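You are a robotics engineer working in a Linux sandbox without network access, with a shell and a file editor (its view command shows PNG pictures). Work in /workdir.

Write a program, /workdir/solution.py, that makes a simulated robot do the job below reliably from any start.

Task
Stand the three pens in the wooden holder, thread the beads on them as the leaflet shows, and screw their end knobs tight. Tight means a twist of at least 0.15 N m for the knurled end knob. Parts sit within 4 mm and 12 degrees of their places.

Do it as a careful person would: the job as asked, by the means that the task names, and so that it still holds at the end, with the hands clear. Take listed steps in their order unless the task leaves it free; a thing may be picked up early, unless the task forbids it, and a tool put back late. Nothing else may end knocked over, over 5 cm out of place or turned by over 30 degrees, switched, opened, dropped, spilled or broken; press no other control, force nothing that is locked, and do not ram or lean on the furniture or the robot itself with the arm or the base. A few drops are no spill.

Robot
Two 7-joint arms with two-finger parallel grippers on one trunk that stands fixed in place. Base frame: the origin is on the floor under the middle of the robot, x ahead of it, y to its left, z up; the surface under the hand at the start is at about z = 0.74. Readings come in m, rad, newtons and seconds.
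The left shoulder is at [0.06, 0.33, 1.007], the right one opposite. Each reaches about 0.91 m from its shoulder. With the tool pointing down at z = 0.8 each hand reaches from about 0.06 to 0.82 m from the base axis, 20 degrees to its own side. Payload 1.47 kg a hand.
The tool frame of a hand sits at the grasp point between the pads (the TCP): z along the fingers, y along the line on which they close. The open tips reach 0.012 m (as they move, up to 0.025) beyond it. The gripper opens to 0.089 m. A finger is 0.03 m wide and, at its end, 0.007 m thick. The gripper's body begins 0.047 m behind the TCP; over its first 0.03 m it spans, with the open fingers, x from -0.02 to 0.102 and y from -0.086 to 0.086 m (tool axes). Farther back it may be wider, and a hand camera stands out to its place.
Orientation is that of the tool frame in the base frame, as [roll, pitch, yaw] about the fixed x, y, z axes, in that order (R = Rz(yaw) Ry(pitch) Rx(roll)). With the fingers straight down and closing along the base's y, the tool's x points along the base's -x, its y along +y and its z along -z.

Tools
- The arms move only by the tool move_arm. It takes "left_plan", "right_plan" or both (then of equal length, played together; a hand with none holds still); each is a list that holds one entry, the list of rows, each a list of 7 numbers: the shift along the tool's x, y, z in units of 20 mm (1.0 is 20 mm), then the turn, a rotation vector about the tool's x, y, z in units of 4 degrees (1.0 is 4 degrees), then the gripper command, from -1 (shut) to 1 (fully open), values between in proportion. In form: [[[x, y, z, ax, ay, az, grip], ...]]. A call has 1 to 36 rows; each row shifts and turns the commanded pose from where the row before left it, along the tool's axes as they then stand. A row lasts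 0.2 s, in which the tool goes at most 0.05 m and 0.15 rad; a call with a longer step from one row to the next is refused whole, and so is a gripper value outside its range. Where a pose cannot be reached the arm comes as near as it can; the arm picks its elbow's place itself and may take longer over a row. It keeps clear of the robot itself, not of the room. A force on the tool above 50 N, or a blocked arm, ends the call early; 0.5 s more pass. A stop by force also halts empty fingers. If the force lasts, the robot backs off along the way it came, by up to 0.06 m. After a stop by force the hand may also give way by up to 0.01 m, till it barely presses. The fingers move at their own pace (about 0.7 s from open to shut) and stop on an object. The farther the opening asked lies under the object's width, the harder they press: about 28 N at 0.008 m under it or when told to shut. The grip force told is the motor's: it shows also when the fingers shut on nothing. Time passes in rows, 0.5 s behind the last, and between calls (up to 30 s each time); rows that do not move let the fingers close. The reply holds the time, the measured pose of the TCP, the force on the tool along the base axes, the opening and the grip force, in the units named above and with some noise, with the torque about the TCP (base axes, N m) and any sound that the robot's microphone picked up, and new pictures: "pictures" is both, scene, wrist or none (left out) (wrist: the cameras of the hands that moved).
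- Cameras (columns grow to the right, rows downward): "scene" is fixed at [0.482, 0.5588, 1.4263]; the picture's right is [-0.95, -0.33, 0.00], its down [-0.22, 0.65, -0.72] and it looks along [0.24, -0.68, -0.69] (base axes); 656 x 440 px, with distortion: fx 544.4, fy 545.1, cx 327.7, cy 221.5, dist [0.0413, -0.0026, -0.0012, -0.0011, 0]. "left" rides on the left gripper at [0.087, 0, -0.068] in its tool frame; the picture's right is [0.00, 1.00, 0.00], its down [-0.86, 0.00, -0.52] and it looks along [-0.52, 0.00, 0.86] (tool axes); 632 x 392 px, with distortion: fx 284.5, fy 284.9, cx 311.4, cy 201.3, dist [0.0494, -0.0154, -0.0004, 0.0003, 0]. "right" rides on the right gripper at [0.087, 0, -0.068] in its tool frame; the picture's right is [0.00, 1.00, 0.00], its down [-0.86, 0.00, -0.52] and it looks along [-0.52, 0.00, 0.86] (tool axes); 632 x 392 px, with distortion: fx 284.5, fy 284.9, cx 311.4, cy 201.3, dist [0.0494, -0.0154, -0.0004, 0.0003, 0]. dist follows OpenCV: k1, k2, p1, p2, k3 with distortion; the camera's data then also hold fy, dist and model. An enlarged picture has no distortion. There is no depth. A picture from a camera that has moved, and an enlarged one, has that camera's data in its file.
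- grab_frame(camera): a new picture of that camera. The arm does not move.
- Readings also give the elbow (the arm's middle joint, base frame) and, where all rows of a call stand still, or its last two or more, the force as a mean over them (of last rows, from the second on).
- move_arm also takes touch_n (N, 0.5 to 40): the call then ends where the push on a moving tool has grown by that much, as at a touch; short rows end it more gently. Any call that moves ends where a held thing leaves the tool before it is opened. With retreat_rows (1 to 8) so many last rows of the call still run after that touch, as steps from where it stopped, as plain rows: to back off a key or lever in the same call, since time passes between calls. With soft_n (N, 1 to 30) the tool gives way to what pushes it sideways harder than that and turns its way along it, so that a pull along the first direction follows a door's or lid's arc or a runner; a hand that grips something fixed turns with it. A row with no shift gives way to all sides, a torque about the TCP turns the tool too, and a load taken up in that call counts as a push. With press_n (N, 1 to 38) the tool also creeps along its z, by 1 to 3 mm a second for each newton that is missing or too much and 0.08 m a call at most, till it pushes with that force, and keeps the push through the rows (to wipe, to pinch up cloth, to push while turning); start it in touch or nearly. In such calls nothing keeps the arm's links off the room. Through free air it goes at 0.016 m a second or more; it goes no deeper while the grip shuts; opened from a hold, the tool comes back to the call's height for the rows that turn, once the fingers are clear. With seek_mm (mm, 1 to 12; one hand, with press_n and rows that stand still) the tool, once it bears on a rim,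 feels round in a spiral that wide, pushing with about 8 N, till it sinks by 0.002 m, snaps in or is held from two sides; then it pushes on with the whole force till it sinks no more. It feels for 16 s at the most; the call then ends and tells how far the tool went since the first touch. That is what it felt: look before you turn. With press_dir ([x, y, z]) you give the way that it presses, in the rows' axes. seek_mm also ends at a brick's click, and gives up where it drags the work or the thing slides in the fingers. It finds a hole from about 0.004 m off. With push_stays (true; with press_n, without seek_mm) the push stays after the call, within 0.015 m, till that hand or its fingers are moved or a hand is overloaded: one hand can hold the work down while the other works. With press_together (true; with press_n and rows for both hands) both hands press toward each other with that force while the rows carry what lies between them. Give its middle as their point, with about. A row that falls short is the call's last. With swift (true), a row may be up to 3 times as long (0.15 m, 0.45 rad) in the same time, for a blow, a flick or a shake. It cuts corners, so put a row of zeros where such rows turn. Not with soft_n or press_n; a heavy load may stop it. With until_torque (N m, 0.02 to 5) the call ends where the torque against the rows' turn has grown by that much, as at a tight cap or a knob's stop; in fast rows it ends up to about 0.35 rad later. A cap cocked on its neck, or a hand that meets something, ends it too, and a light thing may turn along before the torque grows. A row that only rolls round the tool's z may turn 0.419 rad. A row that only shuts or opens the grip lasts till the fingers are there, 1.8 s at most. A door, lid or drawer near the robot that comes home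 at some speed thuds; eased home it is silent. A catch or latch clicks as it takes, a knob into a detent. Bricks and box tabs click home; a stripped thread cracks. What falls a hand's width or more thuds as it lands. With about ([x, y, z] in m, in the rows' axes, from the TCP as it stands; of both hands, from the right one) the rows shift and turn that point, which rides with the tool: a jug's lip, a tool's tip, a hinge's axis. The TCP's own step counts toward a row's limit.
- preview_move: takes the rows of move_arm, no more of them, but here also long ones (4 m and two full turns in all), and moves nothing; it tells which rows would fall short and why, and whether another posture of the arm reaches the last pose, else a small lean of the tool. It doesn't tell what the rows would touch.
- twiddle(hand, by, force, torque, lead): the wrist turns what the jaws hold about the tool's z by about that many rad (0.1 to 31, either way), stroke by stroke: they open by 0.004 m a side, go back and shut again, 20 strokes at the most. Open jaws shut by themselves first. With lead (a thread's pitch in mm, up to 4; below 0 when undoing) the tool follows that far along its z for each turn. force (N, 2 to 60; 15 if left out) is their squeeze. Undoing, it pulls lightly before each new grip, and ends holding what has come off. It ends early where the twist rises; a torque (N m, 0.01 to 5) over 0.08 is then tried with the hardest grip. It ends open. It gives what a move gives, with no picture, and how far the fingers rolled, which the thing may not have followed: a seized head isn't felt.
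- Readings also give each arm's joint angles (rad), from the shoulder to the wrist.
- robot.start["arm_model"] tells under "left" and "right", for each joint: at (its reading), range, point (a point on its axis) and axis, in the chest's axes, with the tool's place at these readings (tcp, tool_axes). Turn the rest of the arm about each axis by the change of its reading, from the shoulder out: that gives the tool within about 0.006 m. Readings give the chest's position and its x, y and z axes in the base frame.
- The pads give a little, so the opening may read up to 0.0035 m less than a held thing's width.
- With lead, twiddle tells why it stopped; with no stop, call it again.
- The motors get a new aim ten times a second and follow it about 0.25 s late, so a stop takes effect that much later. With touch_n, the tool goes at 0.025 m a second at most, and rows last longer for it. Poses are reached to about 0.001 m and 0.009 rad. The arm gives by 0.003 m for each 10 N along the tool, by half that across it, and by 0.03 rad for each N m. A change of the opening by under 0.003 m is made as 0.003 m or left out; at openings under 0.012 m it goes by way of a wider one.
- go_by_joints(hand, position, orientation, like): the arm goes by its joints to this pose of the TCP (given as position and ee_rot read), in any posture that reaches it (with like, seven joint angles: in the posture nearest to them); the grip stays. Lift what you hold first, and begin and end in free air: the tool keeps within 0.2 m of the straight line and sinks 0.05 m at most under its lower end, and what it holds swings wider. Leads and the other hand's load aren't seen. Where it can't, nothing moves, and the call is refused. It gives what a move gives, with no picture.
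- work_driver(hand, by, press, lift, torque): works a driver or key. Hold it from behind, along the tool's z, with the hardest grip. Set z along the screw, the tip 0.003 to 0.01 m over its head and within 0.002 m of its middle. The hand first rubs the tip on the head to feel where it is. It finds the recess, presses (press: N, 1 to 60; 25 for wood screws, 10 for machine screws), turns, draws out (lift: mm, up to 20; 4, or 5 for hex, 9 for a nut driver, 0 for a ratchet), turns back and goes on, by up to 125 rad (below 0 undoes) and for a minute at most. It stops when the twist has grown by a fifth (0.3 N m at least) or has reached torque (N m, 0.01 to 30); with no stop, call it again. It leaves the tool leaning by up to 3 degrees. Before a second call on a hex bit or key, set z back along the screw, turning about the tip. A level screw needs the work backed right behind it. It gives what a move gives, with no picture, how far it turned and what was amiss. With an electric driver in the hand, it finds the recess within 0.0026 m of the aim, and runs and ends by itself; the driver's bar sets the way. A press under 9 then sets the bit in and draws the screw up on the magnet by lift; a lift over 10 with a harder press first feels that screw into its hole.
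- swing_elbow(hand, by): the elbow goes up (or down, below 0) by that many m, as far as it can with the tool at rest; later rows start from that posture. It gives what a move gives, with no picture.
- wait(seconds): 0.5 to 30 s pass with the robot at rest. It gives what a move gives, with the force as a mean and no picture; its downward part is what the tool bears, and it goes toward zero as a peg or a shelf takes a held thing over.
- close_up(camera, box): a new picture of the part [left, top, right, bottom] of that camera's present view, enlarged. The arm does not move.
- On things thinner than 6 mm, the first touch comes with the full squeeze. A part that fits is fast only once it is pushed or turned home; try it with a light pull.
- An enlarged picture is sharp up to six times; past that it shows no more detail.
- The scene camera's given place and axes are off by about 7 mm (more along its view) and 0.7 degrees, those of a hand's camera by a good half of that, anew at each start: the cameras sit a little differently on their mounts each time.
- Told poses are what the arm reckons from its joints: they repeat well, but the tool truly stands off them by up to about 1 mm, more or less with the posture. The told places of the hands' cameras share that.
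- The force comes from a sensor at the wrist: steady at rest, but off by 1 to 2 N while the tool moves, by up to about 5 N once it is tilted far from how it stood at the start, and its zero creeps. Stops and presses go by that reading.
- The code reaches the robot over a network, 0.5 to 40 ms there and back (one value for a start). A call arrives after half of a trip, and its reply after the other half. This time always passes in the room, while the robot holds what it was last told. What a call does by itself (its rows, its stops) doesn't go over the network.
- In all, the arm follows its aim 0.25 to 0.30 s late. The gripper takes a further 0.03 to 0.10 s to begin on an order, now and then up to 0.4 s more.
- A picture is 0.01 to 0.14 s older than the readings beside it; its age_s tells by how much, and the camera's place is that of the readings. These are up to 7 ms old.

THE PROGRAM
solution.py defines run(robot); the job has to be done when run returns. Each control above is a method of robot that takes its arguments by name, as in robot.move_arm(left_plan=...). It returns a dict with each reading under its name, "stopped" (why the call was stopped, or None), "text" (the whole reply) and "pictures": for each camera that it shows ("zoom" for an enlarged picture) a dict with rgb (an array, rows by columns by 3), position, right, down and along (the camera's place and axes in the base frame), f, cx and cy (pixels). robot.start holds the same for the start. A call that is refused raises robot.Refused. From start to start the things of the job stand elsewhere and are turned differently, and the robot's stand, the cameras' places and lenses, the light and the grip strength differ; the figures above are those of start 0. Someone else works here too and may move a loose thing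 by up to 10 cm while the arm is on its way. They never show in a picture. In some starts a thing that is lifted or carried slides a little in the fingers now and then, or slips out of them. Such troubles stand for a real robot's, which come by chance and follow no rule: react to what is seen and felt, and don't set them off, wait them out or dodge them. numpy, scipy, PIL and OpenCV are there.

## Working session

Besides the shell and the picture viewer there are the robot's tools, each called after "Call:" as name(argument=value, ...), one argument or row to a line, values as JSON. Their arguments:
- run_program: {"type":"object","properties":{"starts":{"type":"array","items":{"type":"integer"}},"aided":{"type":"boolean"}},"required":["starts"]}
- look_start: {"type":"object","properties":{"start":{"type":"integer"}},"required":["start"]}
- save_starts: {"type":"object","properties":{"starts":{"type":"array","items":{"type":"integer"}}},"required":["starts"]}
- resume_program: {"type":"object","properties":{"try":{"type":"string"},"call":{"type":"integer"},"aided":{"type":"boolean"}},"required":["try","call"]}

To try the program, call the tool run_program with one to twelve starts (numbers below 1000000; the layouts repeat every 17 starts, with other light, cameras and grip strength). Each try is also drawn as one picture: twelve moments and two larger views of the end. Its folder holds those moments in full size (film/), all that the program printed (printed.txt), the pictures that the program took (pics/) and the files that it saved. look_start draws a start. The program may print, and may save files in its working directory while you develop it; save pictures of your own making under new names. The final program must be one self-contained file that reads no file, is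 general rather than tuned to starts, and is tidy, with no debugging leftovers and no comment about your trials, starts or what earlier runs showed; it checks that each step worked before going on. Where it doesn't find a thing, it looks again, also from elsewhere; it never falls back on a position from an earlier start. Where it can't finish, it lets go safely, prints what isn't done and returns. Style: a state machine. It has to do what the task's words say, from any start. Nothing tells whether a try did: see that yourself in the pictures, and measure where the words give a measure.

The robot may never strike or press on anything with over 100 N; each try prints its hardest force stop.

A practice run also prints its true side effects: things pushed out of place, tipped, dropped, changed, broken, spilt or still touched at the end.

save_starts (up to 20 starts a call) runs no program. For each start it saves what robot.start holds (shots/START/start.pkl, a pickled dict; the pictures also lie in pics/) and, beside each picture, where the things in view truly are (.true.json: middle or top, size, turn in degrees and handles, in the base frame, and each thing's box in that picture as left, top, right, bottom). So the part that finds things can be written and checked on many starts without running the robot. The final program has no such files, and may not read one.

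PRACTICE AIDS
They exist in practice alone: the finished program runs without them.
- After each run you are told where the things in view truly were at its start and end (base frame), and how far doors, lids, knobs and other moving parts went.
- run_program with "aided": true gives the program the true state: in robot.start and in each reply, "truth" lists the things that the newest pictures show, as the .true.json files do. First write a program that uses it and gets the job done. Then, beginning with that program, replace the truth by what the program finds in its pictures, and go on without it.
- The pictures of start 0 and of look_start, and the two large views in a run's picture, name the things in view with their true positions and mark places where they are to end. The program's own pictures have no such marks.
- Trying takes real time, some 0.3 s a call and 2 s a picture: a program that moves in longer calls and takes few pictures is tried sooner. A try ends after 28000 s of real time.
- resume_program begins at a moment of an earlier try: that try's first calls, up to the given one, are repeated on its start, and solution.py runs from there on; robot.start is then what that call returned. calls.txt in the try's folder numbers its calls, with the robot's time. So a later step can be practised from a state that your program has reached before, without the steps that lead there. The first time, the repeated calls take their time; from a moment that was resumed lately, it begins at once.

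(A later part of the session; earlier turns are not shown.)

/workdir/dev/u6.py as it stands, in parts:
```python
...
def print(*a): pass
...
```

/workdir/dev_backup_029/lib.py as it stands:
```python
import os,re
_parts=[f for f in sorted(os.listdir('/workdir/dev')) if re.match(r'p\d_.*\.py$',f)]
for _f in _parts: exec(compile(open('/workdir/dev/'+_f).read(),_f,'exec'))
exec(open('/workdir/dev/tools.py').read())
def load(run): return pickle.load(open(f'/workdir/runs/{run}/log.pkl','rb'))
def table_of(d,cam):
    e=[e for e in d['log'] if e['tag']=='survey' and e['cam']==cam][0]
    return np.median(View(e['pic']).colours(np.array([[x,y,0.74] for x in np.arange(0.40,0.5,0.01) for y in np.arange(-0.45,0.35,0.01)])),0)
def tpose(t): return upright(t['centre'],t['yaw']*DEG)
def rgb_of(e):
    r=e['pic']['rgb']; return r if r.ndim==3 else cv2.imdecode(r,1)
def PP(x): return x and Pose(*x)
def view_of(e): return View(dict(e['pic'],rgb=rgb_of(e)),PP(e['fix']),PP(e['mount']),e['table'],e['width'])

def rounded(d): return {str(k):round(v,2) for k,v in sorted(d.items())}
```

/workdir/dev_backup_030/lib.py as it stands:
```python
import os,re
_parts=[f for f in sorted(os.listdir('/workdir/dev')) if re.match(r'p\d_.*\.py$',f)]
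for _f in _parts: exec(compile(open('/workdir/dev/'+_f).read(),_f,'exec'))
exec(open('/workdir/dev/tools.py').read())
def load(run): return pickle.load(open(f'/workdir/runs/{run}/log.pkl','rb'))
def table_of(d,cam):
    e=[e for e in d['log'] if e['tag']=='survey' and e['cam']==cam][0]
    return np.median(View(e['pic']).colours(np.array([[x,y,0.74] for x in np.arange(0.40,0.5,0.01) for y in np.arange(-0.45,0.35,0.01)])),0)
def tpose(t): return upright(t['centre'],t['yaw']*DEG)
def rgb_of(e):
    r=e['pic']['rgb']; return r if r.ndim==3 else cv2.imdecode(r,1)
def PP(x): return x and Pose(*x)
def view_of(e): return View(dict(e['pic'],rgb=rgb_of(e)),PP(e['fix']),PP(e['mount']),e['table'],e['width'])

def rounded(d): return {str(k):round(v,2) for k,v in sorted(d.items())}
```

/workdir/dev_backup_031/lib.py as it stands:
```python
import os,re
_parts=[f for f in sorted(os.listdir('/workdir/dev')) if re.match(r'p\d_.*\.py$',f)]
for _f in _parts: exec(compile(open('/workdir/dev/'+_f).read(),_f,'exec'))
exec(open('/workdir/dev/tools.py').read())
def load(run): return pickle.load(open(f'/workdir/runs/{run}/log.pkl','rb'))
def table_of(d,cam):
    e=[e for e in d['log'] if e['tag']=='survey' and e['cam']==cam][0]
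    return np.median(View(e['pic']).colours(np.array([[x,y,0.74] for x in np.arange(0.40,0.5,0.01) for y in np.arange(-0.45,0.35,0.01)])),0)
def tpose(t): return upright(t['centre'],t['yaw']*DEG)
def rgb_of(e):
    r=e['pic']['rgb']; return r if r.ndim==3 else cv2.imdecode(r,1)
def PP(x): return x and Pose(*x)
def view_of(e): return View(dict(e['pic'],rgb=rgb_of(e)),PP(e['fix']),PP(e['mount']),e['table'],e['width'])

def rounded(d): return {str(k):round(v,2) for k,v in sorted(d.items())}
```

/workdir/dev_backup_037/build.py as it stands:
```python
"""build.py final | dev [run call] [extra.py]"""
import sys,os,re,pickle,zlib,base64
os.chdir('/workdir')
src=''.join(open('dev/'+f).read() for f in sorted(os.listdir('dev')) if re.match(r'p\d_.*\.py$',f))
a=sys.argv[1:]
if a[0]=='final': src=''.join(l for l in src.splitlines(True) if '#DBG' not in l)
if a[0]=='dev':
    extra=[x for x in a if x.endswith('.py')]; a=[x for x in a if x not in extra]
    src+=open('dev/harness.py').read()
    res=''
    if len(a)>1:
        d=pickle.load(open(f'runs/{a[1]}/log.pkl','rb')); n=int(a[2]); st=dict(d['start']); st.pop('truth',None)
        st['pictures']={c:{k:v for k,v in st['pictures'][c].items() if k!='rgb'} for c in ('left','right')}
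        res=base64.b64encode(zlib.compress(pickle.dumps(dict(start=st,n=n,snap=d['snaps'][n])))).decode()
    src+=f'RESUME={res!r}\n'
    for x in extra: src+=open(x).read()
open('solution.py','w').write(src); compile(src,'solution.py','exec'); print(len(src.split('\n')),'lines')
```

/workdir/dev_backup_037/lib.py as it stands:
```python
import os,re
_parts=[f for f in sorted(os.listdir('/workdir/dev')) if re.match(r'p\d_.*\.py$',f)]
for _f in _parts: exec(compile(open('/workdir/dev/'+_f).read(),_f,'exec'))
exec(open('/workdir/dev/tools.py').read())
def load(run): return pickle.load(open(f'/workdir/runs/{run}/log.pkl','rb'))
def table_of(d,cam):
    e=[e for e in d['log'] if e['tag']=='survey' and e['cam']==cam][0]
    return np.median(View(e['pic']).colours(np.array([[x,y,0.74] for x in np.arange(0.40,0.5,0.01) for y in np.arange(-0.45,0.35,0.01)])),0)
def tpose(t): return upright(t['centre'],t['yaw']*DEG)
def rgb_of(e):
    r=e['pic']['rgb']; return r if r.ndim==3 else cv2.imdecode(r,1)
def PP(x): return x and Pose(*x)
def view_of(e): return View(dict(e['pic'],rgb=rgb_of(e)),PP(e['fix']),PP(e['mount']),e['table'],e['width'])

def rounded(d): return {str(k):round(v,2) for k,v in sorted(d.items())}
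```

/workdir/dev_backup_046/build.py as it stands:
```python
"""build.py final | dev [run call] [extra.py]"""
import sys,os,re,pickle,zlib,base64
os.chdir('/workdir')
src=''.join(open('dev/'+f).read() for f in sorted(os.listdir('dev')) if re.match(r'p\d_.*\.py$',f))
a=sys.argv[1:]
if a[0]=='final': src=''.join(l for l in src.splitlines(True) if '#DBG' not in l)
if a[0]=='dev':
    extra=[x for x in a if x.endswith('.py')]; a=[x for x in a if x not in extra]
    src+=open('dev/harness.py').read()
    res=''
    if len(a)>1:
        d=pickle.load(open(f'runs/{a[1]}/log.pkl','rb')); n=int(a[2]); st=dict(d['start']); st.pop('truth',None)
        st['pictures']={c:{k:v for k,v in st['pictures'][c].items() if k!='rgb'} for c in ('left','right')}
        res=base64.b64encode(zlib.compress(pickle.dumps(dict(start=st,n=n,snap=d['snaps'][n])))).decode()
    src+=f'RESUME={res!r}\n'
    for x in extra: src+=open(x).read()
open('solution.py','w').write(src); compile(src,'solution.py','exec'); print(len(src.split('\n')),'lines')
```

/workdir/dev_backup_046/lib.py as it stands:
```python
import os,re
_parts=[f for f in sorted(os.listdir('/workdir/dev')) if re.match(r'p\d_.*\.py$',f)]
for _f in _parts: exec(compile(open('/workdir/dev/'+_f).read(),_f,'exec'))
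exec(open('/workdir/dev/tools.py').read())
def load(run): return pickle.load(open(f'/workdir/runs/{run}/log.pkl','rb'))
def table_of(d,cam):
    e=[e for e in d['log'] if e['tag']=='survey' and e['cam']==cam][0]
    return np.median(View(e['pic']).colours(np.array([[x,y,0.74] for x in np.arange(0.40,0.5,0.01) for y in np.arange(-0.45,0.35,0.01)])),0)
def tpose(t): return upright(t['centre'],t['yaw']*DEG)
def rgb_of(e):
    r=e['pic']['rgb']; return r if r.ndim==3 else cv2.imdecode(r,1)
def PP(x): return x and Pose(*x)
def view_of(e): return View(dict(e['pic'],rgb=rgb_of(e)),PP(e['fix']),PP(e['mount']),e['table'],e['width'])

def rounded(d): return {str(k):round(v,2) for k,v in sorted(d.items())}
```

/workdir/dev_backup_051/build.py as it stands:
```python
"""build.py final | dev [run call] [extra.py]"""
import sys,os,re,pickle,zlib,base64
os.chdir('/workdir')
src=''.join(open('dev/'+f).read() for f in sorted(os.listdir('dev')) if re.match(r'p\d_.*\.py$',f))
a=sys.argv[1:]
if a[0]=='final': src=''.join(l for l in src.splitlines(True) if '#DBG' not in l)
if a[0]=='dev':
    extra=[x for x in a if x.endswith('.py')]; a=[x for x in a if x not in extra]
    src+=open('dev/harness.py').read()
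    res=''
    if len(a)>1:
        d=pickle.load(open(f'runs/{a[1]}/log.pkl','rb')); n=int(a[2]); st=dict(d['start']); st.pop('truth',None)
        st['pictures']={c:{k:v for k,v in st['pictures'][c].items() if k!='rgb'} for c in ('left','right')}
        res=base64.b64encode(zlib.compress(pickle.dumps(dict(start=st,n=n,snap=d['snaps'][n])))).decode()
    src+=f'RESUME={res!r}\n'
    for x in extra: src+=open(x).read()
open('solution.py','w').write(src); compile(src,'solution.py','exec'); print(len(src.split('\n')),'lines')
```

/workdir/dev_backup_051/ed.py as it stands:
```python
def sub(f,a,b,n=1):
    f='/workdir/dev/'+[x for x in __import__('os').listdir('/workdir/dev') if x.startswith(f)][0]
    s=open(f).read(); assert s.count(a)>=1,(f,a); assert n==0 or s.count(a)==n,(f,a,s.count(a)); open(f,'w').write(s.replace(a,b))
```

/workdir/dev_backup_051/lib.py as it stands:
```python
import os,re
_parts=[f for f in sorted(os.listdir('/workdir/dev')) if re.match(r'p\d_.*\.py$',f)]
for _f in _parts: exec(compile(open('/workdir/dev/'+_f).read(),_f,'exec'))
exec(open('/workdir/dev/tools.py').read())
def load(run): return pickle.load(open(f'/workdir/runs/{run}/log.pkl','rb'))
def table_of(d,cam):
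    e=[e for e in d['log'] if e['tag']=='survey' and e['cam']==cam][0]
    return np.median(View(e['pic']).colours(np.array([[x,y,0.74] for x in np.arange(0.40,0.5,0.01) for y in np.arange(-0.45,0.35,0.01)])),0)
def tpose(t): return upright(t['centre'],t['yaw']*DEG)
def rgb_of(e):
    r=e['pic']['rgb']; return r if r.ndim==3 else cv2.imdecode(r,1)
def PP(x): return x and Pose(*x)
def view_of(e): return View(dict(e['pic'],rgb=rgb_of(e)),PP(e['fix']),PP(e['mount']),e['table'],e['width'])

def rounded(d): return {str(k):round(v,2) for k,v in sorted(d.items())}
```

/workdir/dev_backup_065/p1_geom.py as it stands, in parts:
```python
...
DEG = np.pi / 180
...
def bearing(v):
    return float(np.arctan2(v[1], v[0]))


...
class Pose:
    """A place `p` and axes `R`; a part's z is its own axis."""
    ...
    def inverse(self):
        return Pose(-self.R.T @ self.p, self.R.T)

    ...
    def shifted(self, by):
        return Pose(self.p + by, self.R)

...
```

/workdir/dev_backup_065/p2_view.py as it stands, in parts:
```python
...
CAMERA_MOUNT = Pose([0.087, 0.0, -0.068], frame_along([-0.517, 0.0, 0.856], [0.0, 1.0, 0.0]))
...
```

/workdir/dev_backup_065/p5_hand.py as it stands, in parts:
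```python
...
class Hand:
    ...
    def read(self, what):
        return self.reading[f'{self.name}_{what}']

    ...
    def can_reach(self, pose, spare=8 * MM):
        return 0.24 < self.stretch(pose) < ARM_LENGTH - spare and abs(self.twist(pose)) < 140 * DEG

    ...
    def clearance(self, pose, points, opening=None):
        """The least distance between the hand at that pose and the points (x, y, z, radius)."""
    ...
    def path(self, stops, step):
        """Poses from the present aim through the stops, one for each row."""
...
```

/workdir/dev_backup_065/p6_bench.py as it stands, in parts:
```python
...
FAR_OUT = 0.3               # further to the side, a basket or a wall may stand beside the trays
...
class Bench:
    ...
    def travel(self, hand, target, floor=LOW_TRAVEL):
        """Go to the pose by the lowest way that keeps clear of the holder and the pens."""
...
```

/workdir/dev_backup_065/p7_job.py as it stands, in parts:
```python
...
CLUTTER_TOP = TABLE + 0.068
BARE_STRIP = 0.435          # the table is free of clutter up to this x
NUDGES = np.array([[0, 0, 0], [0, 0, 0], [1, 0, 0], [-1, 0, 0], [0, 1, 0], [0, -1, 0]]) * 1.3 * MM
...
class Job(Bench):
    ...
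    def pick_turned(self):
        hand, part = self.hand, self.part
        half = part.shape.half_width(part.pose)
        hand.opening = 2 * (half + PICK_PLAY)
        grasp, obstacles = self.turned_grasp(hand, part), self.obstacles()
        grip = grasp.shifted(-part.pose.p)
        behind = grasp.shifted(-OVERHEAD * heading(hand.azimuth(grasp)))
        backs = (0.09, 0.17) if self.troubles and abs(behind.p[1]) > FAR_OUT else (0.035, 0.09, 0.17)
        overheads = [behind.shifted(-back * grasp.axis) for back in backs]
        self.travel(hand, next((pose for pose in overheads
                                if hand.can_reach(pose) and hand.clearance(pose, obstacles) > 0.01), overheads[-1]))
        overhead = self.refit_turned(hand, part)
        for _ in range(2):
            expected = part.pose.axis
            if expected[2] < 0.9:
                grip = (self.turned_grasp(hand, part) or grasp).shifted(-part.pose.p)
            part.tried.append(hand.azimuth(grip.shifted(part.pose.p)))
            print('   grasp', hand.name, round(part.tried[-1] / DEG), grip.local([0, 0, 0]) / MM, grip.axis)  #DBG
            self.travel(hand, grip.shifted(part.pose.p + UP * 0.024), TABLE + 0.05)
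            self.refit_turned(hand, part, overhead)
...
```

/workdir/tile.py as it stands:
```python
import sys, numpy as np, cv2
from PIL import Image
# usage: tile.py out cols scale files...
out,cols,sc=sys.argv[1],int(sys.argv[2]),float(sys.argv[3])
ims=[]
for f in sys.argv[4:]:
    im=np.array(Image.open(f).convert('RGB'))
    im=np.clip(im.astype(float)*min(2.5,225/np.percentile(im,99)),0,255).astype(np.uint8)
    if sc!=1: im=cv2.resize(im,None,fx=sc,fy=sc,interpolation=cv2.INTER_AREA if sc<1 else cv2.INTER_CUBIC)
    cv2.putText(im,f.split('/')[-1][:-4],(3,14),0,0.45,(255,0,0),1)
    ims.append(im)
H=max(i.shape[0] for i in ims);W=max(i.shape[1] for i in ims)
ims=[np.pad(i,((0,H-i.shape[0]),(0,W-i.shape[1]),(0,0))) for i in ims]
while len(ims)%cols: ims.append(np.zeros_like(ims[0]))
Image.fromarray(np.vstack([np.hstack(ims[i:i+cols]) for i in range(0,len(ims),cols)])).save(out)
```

View /workdir/runs/065_start4017/film.png

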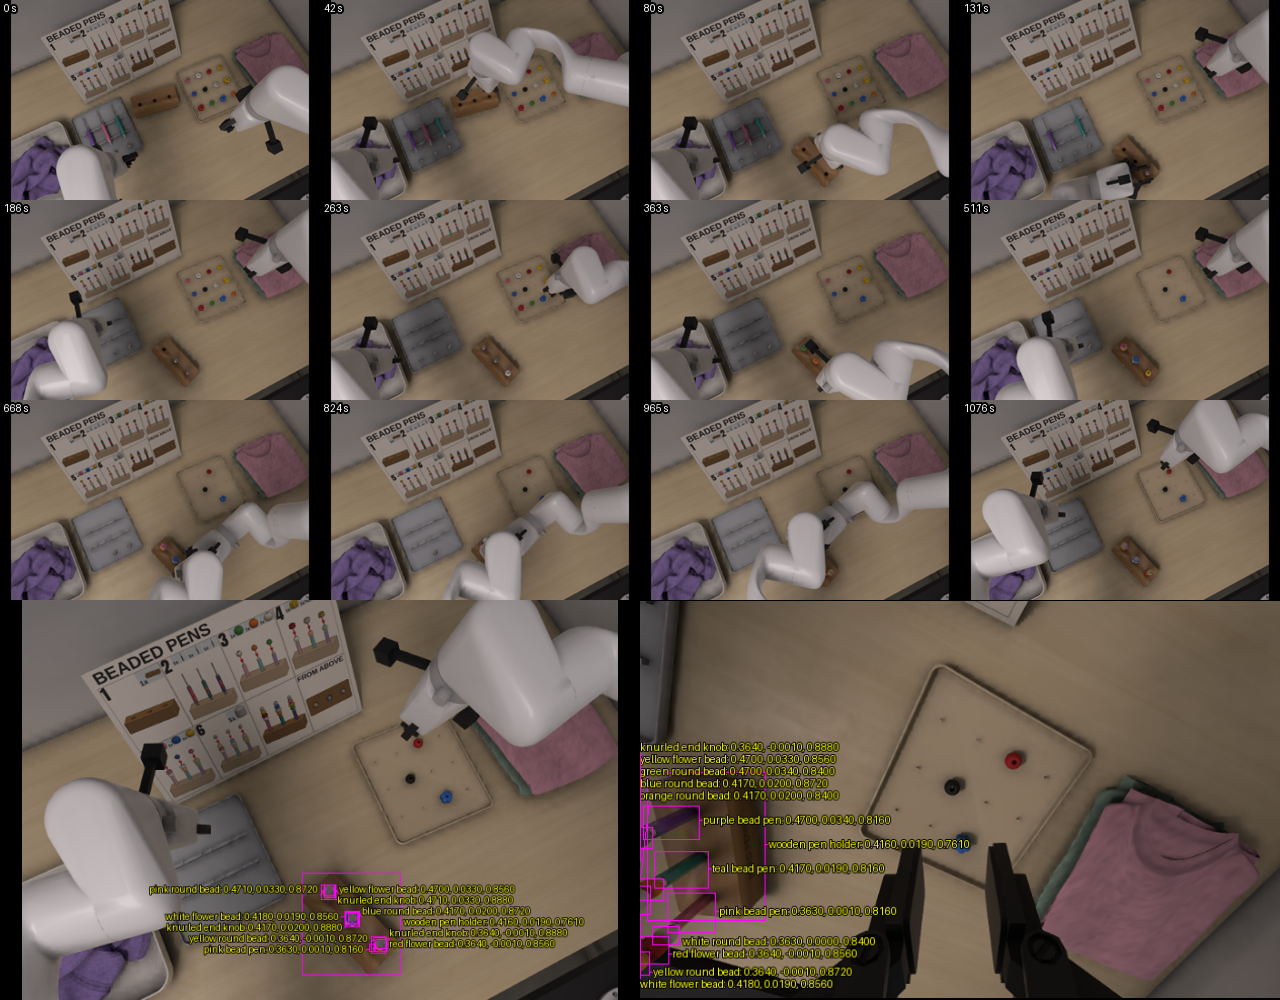

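```bash
cd /workdir && cat > /tmp/j.py <<'E'
exec(open('dev/lib.py').read())
import json,glob
np.set_printoptions(precision=3, suppress=True, linewidth=200)
run=sys.argv[1]; lo,hi=int(sys.argv[2]),int(sys.argv[3])
for f in sorted(glob.glob(f'runs/{run}/pics/*.json')):
    n=int(os.path.basename(f)[:3])
    if not lo<=n<=hi or 'scene' in f: continue
    j=json.load(open(f)); R=np.column_stack([j['right'],j['down'],j['along']])
    t=Pose(j['position'],R)*CAMERA_MOUNT.inverse()
    if len(sys.argv)>4 and t.p[1]<float(sys.argv[4]): continue
    print(os.path.basename(f)[:-5],t.p,'az',round(bearing(t.R[:,0])/DEG),round(j['f']))
E
python /tmp/j.py 065_start4017 0 999 0.12
```

```text
000_left [0.463 0.198 0.996] az 180 284
005_left [0.54  0.199 0.99 ] az 0 284
074_left [0.433 0.24  1.002] az 0 284
077_left [0.641 0.225 0.953] az -5 284
078_zoom [0.64  0.225 0.953] az -5 634
080_zoom [0.628 0.197 0.8  ] az 0 360
084_zoom [0.628 0.197 0.773] az 0 312
115_left [0.598 0.202 0.955] az -6 284
116_zoom [0.597 0.202 0.955] az -6 609
118_zoom [0.627 0.141 0.796] az 0 358
121_zoom [0.627 0.14  0.772] az 0 312
128_left [0.49  0.132 0.87 ] az -103 284
132_left [0.49  0.131 0.869] az -102 284
142_left [0.49  0.132 0.871] az -103 284
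143_zoom [0.49  0.132 0.871] az -103 556
149_left [0.598 0.201 0.956] az -7 284
150_zoom [0.598 0.201 0.956] az -7 621
152_zoom [0.628 0.252 0.797] az 0 358
155_zoom [0.628 0.253 0.774] az 0 312
161_left [0.544 0.147 0.87 ] az -103 284
164_left [0.544 0.147 0.87 ] az -104 284
174_left [0.545 0.147 0.87 ] az -103 284
175_zoom [0.545 0.147 0.87 ] az -103 556
416_zoom [0.521 0.198 0.96 ] az -8 808
417_zoom [0.521 0.198 0.96 ] az -8 1466
423_zoom [0.524 0.254 0.96 ] az -5 811
424_zoom [0.524 0.254 0.96 ] az -5 1454
426_zoom [0.478 0.274 0.807] az -19 1239
428_zoom [0.536 0.252 0.795] az -20 1425
526_zoom [0.521 0.143 0.959] az -11 809
527_zoom [0.521 0.142 0.96 ] az -11 1431
529_zoom [0.481 0.168 0.807] az -26 1228
531_zoom [0.537 0.141 0.795] az -26 1425
627_zoom [0.522 0.254 0.96 ] az -5 811
628_zoom [0.522 0.254 0.96 ] az -5 1431
630_zoom [0.475 0.206 0.806] az -8 1238
632_zoom [0.536 0.197 0.795] az -8 1426
```

```bash
cd /workdir && python /tmp/j.py 065_start4028 170 680 | awk '$0~/ 0\.9[234]/' | awk '{printf "%s %s %s %s %s | ", $1,$2,$3,$4,$NF; if(NR%4==0) print ""}' | head -30
```

```text
188_right [ 0.302 -0.014 284 | 189_zoom [ 0.302 -0.014 1458 | 193_right [ 0.301 -0.013 284 | 194_zoom [ 0.301 -0.013 1458 | 
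199_right [ 0.31 -0.013 284 | 200_zoom [ 0.311 -0.013 1505 | 201_zoom [ 0.311 -0.013 1097 | 203_zoom [0.364 0.002 0.92 1096 | 
211_zoom [0.36 0.004 0.935] 1545 | 225_right [0.356 0.003 0.941] 284 | 226_zoom [0.356 0.003 0.941] 1483 | 227_zoom [0.356 0.003 0.941] 1096 | 
229_zoom [0.415 0.018 0.921] 1096 | 237_zoom [0.414 0.018 0.935] 1545 | 251_right [0.409 0.017 0.941] 284 | 252_zoom [0.409 0.017 0.941] 1458 | 
253_zoom [0.409 0.017 0.941] 1096 | 255_zoom [0.468 0.033 0.921] 1096 | 263_zoom [0.469 0.035 0.935] 1544 | 277_right [ 0.3 -0.013 284 | 
278_zoom [ 0.3 -0.013 1436 | 279_zoom [ 0.3 -0.013 1097 | 288_zoom [0.361 0.003 0.935] 1425 | 303_right [0.356 0.004 0.94 284 | 
304_zoom [0.356 0.004 0.94 1458 | 305_zoom [0.356 0.004 0.94 1097 | 307_zoom [0.414 0.02 0.92 1097 | 314_zoom [0.415 0.019 0.935] 1424 | 
328_right [0.409 0.018 0.94 284 | 329_zoom [0.409 0.018 0.94 1452 | 330_zoom [0.409 0.018 0.94 1114 | 332_zoom [0.471 0.035 0.92 1114 | 
340_zoom [0.468 0.034 0.935] 1425 | 353_right [ 0.301 -0.014 284 | 354_zoom [ 0.301 -0.014 1452 | 355_zoom [ 0.301 -0.014 1114 | 
358_zoom [0.362 0.004 0.92 1097 | 365_zoom [0.36 0.003 0.935] 1291 | 380_right [0.354 0.002 0.939] 284 | 381_zoom [0.354 0.002 0.939] 1436 | 
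382_zoom [0.354 0.002 0.939] 1097 | 384_zoom [0.416 0.021 0.92 1097 | 391_zoom [0.415 0.019 0.935] 1291 | 405_right [0.41 0.018 0.941] 284 | 
406_zoom [0.41 0.018 0.941] 1458 | 407_zoom [0.41 0.018 0.941] 1114 | 409_zoom [0.47 0.036 0.92 1097 | 416_zoom [0.469 0.034 0.935] 1322 | 
432_left [ 0.3 -0.011 284 | 433_zoom [ 0.3 -0.011 1585 | 434_zoom [ 0.3 -0.011 1203 | 436_zoom [0.361 0.005 0.92 1203 | 
444_zoom [0.362 0.005 0.935] 1264 | 454_zoom [0.361 0.005 0.932] 1236 | 535_left [0.355 0.004 0.942] 284 | 536_zoom [0.355 0.004 0.942] 1613 | 
537_zoom [0.355 0.004 0.942] 1203 | 539_zoom [0.416 0.021 0.921] 1203 | 546_zoom [0.417 0.022 0.935] 1253 | 557_zoom [0.414 0.02 0.933] 1236 | 
636_left [0.408 0.018 0.941] 284 | 637_zoom [0.408 0.018 0.941] 1584 | 638_zoom [0.408 0.018 0.94 1203 | 640_zoom [0.471 0.035 0.921] 1203 | 
647_zoom [0.472 0.036 0.935] 1236 | 658_zoom [0.469 0.034 0.933] 1236 | 
```

```bash
cd /workdir && P=runs/065_start4028/pics; python tile.py v/a.png 3 0.66 $P/189_zoom.png $P/194_zoom.png $P/200_zoom.png $P/226_zoom.png $P/252_zoom.png $P/278_zoom.png
```

```text
(no output)
```

View /workdir/v/a.png

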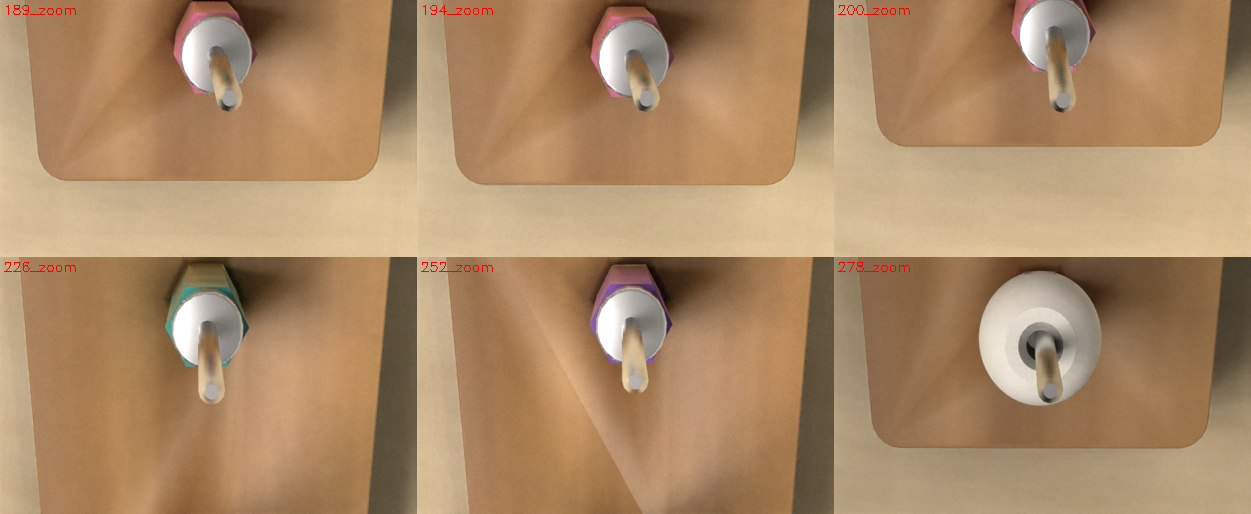

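```bash
cd /workdir && cat > /tmp/e.py <<'E'
exec(open('dev/ed.py').read())
sub('p7', """        backs = (0.09, 0.17) if self.troubles and abs(behind.p[1]) > FAR_OUT else (0.035, 0.09, 0.17)
        overheads = [behind.shifted(-back * grasp.axis) for back in backs]
        self.travel(hand, next((pose for pose in overheads
                                if hand.can_reach(pose) and hand.clearance(pose, obstacles) > 0.01), overheads[-1]))
""", """        low, high = (behind.shifted(-back * grasp.axis) for back in OVER_CLUTTER)
        self.travel(hand, low if hand.can_reach(low) and hand.clearance(low, obstacles) > 0.01 else high)
""")
sub('p7', """BARE_STRIP = 0.435 """, """OVER_CLUTTER = 0.085, 0.17  # heights over a grasp from which the hand may look down on a part
BARE_STRIP = 0.435 """)
E
python /tmp/e.py; python dev/build.py dev; sed -n '/def pick_turned/,/def after_pick/p' dev/p7_job.py | head -14
```

```text
2230 lines
    def pick_turned(self):
        hand, part = self.hand, self.part
        half = part.shape.half_width(part.pose)
        hand.opening = 2 * (half + PICK_PLAY)
        grasp, obstacles = self.turned_grasp(hand, part), self.obstacles()
        grip = grasp.shifted(-part.pose.p)
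        behind = grasp.shifted(-OVERHEAD * heading(hand.azimuth(grasp)))
        low, high = (behind.shifted(-back * grasp.axis) for back in OVER_CLUTTER)
        self.travel(hand, low if hand.can_reach(low) and hand.clearance(low, obstacles) > 0.01 else high)
        overhead = self.refit_turned(hand, part)
        for _ in range(2):
            expected = part.pose.axis
            if expected[2] < 0.9:
                grip = (self.turned_grasp(hand, part) or grasp).shifted(-part.pose.p)
```

Call:
run_program(
  starts=[22,12],
  aided=true,
)

```text
start 22: the program ran to its end; ended at 1030 s after 698 calls; force stops 0; side effects: none; picture: runs/066_start22/film.png
truly, at the start (base frame, m): wooden pen holder middle [0.643, -0.013, 0.761], turned 80.0 degrees; pink bead pen middle [0.64, 0.197, 0.758], turned 0.0 degrees; white round bead middle [0.602, -0.255, 0.752], turned -93.0 degrees; red flower bead middle [0.547, -0.16, 0.752], turned -93.0 degrees; yellow round bead middle [0.659, -0.304, 0.752], turned -93.0 degrees; teal bead pen middle [0.64, 0.141, 0.758], turned 0.0 degrees; orange round bead middle [0.539, -0.297, 0.752], turned -93.0 degrees; white flower bead middle [0.664, -0.213, 0.752], turned -93.0 degrees; blue round bead middle [0.607, -0.163, 0.752], turned -93.0 degrees; purple bead pen middle [0.64, 0.253, 0.758], turned 0.0 degrees; green round bead middle [0.544, -0.205, 0.752], turned -93.0 degrees; yellow flower bead middle [0.599, -0.301, 0.752], turned -93.0 degrees; pink round bead middle [0.667, -0.166, 0.752], turned -93.0 degrees; knurled end knob middle [0.538, 0.253, 0.752], turned 90.0 degrees; knurled end knob middle [0.538, 0.197, 0.752], turned 90.0 degrees; knurled end knob middle [0.538, 0.141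, 0.752], turned 90.0 degrees
truly, at the end (base frame, m): wooden pen holder middle [0.415, 0.019, 0.761], turned 16.0 degrees; pink bead pen middle [0.362, 0.002, 0.816], turned -104.0 degrees; white round bead middle [0.361, 0.002, 0.84], turned -51.0 degrees; red flower bead middle [0.361, 0.001, 0.856], turned -158.0 degrees; yellow round bead middle [0.362, 0.0, 0.872], turned -77.0 degrees; teal bead pen middle [0.414, 0.019, 0.816], turned -104.0 degrees; orange round bead middle [0.413, 0.02, 0.84], turned -84.0 degrees; white flower bead middle [0.413, 0.019, 0.856], turned -119.0 degrees; blue round bead middle [0.413, 0.02, 0.872], turned 176.0 degrees; purple bead pen middle [0.47, 0.033, 0.816], turned -105.0 degrees; green round bead middle [0.469, 0.033, 0.84], turned -94.0 degrees; yellow flower bead middle [0.47, 0.031, 0.856], turned -83.0 degrees; pink round bead middle [0.47, 0.032, 0.872], turned -169.0 degrees; knurled end knob middle [0.47, 0.032, 0.888], turned -135.0 degrees; knurled end knob middle [0.362, 0.0, 0.888], turned -162.0 degrees; knurled end knob middle [0.412, 0.02, 0.888], turned -134.0 degrees
All three pens are done. [692 finish  t=1021]

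start 12: the program ran to its end; ended at 1085 s after 696 calls; force stops 0; side effects: none; picture: runs/066_start12/film.png
truly, at the start (base frame, m): wooden pen holder middle [0.779, -0.081, 0.761], turned -130.0 degrees; pink bead pen middle [0.754, 0.135, 0.758], turned -3.0 degrees; white round bead middle [0.709, -0.318, 0.752], turned -86.0 degrees; red flower bead middle [0.642, -0.231, 0.752], turned -86.0 degrees; yellow round bead middle [0.773, -0.359, 0.752], turned -86.0 degrees; teal bead pen middle [0.751, 0.079, 0.758], turned -3.0 degrees; orange round bead middle [0.653, -0.368, 0.752], turned -86.0 degrees; white flower bead middle [0.765, -0.268, 0.752], turned -86.0 degrees; blue round bead middle [0.702, -0.226, 0.752], turned -86.0 degrees; purple bead pen middle [0.757, 0.191, 0.758], turned -3.0 degrees; green round bead middle [0.646, -0.276, 0.752], turned -86.0 degrees; yellow flower bead middle [0.713, -0.364, 0.752], turned -86.0 degrees; pink round bead middle [0.762, -0.221, 0.752], turned -86.0 degrees; knurled end knob middle [0.655, 0.196, 0.752], turned 87.0 degrees; knurled end knob middle [0.652, 0.14, 0.752], turned 87.0 degrees; knurled end knob middle [0.649, 0.084, 0.752], turned 87.0 degrees
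truly, at the end (base frame, m): wooden pen holder middle [0.415, 0.02, 0.761], turned -165.0 degrees; pink bead pen middle [0.47, 0.033, 0.816], turned -105.0 degrees; white round bead middle [0.47, 0.032, 0.84], turned -71.0 degrees; red flower bead middle [0.469, 0.031, 0.856], turned -156.0 degrees; yellow round bead middle [0.47, 0.031, 0.872], turned -71.0 degrees; teal bead pen middle [0.415, 0.02, 0.816], turned -106.0 degrees; orange round bead middle [0.415, 0.02, 0.84], turned -11.0 degrees; white flower bead middle [0.414, 0.019, 0.856], turned -82.0 degrees; blue round bead middle [0.414, 0.019, 0.872], turned -174.0 degrees; purple bead pen middle [0.361, 0.005, 0.816], turned -106.0 degrees; green round bead middle [0.361, 0.004, 0.84], turned -76.0 degrees; yellow flower bead middle [0.361, 0.003, 0.856], turned -85.0 degrees; pink round bead middle [0.361, 0.004, 0.872], turned -176.0 degrees; knurled end knob middle [0.361, 0.003, 0.888], turned -137.0 degrees; knurled end knob middle [0.469, 0.031, 0.888], turned -170.0 degrees; knurled end knob middle [0.414, 0.019, 0.888], turned -146.0 degrees
All three pens are done. [690 finish  t=1073]
```

```bash
cd /workdir && cat > /tmp/s.py <<'E'
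import re,glob,sys,numpy as np
np.set_printoptions(precision=2,suppress=True)
num=lambda s:[float(x) for x in re.findall(r'-?\d+\.?\d*(?:e-?\d+)?',s)]
for run in sys.argv[1:]:
    L=open(f'runs/{run}/dbg.txt').read().split('\n')
    P=[num(l) for l in L if l.startswith('   part')]; H=[num(l) for l in L if l.startswith('   held [')]
    if not P: continue
    n=min(len(P)//2*2,24); ob=np.array(P[1:n:2]); ov=np.array(P[0:n:2])
    h=np.array([x[:6] for x in H]); 
    print(run,len(P),'z',ob[:,5].mean().round(2),ob[:,5].std().round(2),'match',ov[:,9].min(),ob[:,9].min(),'held-diff max',np.abs(h[:,:3]-h[:,3:]).max(0),'depth',[num(l)[0] for l in L if l.startswith('   depth')])
E
python /tmp/s.py $(ls runs | grep "^0\(4[0-9]\|50\|66\)" | while read r; do [ -f runs/$r/dbg.txt ] && [ $(grep -c "test drop" runs/$r/dbg.txt) = 0 ] && echo $r; done | tail -7); grep stroke runs/066_start22/dbg.txt | grep -v " 0.09 turned 300" | cut -c1-175 | head -22
```

```text
066_start12 24 z 752.86 0.34 match 0.85 0.8 held-diff max [0.79 0.58 2.01] depth [1.66, 1.15, 1.8]
066_start22 24 z 752.72 0.32 match 0.88 0.75 held-diff max [1.2  0.72 1.84] depth [1.27, 1.45, 1.7]
   stroke 17.8 0.09 turned 184 37.8 ): the torque grew by the amount w 0.0136 0.0136 z 16.3 -0.05 [-0.8, 0.2, -0.5] 27.7 [(136, 0.888)]
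   stroke 14.5 0.3 turned 300 43.0 None w 0.0136 0.0136 z 13.9 0.08 [-1.3, 1.7, -0.1] 27.9 [(-108, 0.887)]
   stroke 14.0 0.3 turned 300 48.2 None w 0.0136 0.0136 z 13.7 0.09 [-0.4, 0.5, -0.4] 27.7 [(-164, 0.887)]
   stroke 13.5 0.3 turned 300 53.5 None w 0.0136 0.0136 z 13.8 0.08 [0.8, 0.9, 2.3] 27.9 [(-164, 0.887)]
   stroke 17.5 0.15 turned 10 53.7 : the torque grew by the amount  w 0.014 0.0136 z 16.9 -0.05 [-0.1, -0.1, -1.0] 28.2 [(-163, 0.888)]
   stroke 17.8 0.09 turned 165 37.4 ): the torque grew by the amount w 0.0136 0.0136 z 16.3 -0.04 [-0.9, -0.4, -0.5] 27.5 [(165, 0.888)]
   stroke 14.5 0.3 turned 300 42.7 None w 0.0136 0.0136 z 14.0 0.07 [-0.6, 0.4, -0.1] 26.9 [(-63, 0.887)]
   stroke 14.0 0.3 turned 300 47.9 None w 0.0136 0.0136 z 13.7 0.12 [-0.9, 0.7, 0.7] 27.3 [(-134, 0.887)]
   stroke 13.5 0.3 turned 300 53.1 None w 0.0136 0.0136 z 13.7 0.15 [-0.9, 0.5, 2.4] 27.8 [(-134, 0.887)]
   stroke 17.5 0.15 turned 31 53.7 : the torque grew by the amount  w 0.014 0.0136 z 17.2 -0.07 [-0.4, 0.2, -0.5] 28.0 [(-133, 0.888)]
   stroke 17.8 0.09 turned 162 37.4 : the torque grew by the amount  w 0.0136 0.0136 z 17.1 -0.07 [-1.7, 0.5, -0.2] 28.3 [(149, 0.888)]
   stroke 14.5 0.3 turned 300 42.6 None w 0.0136 0.0136 z 14.1 0.11 [-1.3, 2.0, 0.5] 27.8 [(-90, 0.887)]
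   stroke 14.0 0.3 turned 300 47.9 None w 0.0136 0.0136 z 14.0 0.13 [-1.3, 0.9, 0.0] 28.0 [(-135, 0.887)]
   stroke 13.5 0.3 turned 300 53.1 None w 0.014 0.0136 z 14.0 0.13 [-1.1, 0.9, 2.5] 28.0 [(-135, 0.887)]
   stroke 17.5 0.15 turned 19 53.4 : the torque grew by the amount  w 0.014 0.014 z 17.3 -0.09 [-0.4, -0.2, -0.5] 27.9 [(-135, 0.888)]
```

```bash
cd /workdir && python dev/build.py final && python dev/lint.py; mkdir -p dev_backup_067 && cp dev/p*.py solution.py dev_backup_067/; grep -n "DBG\|truth\|open(" solution.py; grep -n "#" solution.py | grep -v "# ----" | cut -c1-150; awk 'length>121' solution.py | wc -l
```

```text
2105 lines
once: ['__mul__']
attr never read: []
unused in hole_outline {'eye'}
unused in holder_outline {'eye'}
["print(f'Trouble: {trouble}.')", "print(f'Trouble: {trouble}.')", "print(f'Trouble: {trouble}.')", "print('Not done: ' + '; '.join(left_over) + '.' if left_over else 'All three pens are done.')"]
272:# An outline is a list of edges in a part's own axes. An edge is (name, points, tangents).
425:# Its pose is the middle of its top, with x along the row of holes.
431:DESK = np.array([0.22, -0.56]), np.array([0.95, 0.55])      # the part of the room that is mapped
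570:# Their pose is their middle, with z along the bore.
575:PETAL_CENTRE = 0.517        # a petal is a circle around this share of the flower's radius
737:# A pen's pose is its tip, with z towards the rod and two corners of the barrel along y.
739:PEN_COLOURS = ('pink', 'teal', 'purple')        # left to right, seen from the holder's lettered side
743:PEN_SEATED = TABLE + 6 * MM         # height of the tip in the holder
744:ON_RIM = HOLDER_TOP - PEN_SEATED - BARREL[0]      # how much higher it is with the barrel on the hole's rim
745:PEN_ON_RAILS = TABLE + 18 * MM      # height of its axis
844:FINGERTIP = 0.024       # how far the nearly shut fingers reach past the TCP
846:ARM_LENGTH = 0.649      # shoulder to wrist, stretched
847:WRIST_BACK = 0.247      # from the TCP back to the wrist, along the tool
848:WRIST_ASIDE = 0.076     # and across the tool
870:        self.held = None                # pose of the held thing in the tool's axes
871:        self.unsure = False             # it has slid so that this pose is not known
878:    # readings
907:    # camera
944:    # reach
988:    # motion
1086:THREAD_TRAVEL = 3 * MM      # from where a knob's thread takes to where it meets the beads
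1094:        self.pose = None            # where it was last seen lying
1095:        self.view = None            # and the picture of that
1096:        self.near = None            # where to look for it first
1097:        self.tried = []             # azimuths from which it could not be taken
1098:        self.misses = 0             # how often it has missed its rod
1099:        self.turned = 0.0           # how far a knob has been run down
1100:        self.placed = False         # it has been brought to its place and is to be looked for there
1126:FAR_OUT = 0.3               # further to the side, a basket or a wall may stand beside the trays
1127:GRIP_DEPTH = 18 * MM        # how far past the TCP a bead's or knob's middle is held
1128:OVERHEAD = 0.062            # with the hand this far back, its camera looks almost straight down on a thing
1130:PLAY = 5 * MM               # between an open finger and the thing
1131:PICK_PLAY = 3 * MM          # and where a neighbour may be near
1143:        self.last_drop = None       # where a part last left the fingers by itself
1480:        # One picture tells the direction well and the distance poorly, so the least slide is assumed.
1530:TOUCH = 4.0                 # N
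1531:SNUG = 0.09                 # N m
1532:TIGHT = 0.15                # N m
1533:MOST_TWIST = 0.3            # N m; the fingers slip on a knob before this
1534:KNOB_GRIP = 17.5 * MM       # the TCP's height over the knob's middle, with the fingertips on the knob alone
1535:LOW_KNOB_GRIPS = np.array([14.5, 14.0, 13.5]) * MM      # and with them on the top bead's shoulder too
1536:SWING = 150 * DEG           # how far the wrist turns to each side
1538:MOST_SLIDE = 14 * MM        # how far a pen may be left to slide home by itself
1539:BY_FLATS = 12.4 * MM        # a grip narrower than this has the barrel by its flats
1541:OVER_CLUTTER = 0.085, 0.17  # heights over a grasp from which the hand may look down on a part
1542:BARE_STRIP = 0.435          # the table is free of clutter up to this x
1544:MOST_TROUBLES = 18          # for one step
1553:        self.ready = False          # the holder is at the work spot and both cameras are calibrated
1554:        self.room = None            # how far points to the left of the holder are from any thing
1556:        self.doubts = []            # what could not be shown to be done
1638:        # The pens go in from the near end on, so that the hand never passes one that stands.
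1731:        # A part that is hemmed in from all sides is at last taken by the fingertips and set down in the open.
1768:            # What tilt is left is turned to the front, from where the next grasp can take it up.
1792:        # A part that has slid may be wedged behind the pads, and comes out only if they open wide.
1841:        # A hand that lies nearly level stays clear of the table and lets the pen slide the last bit.
0
```

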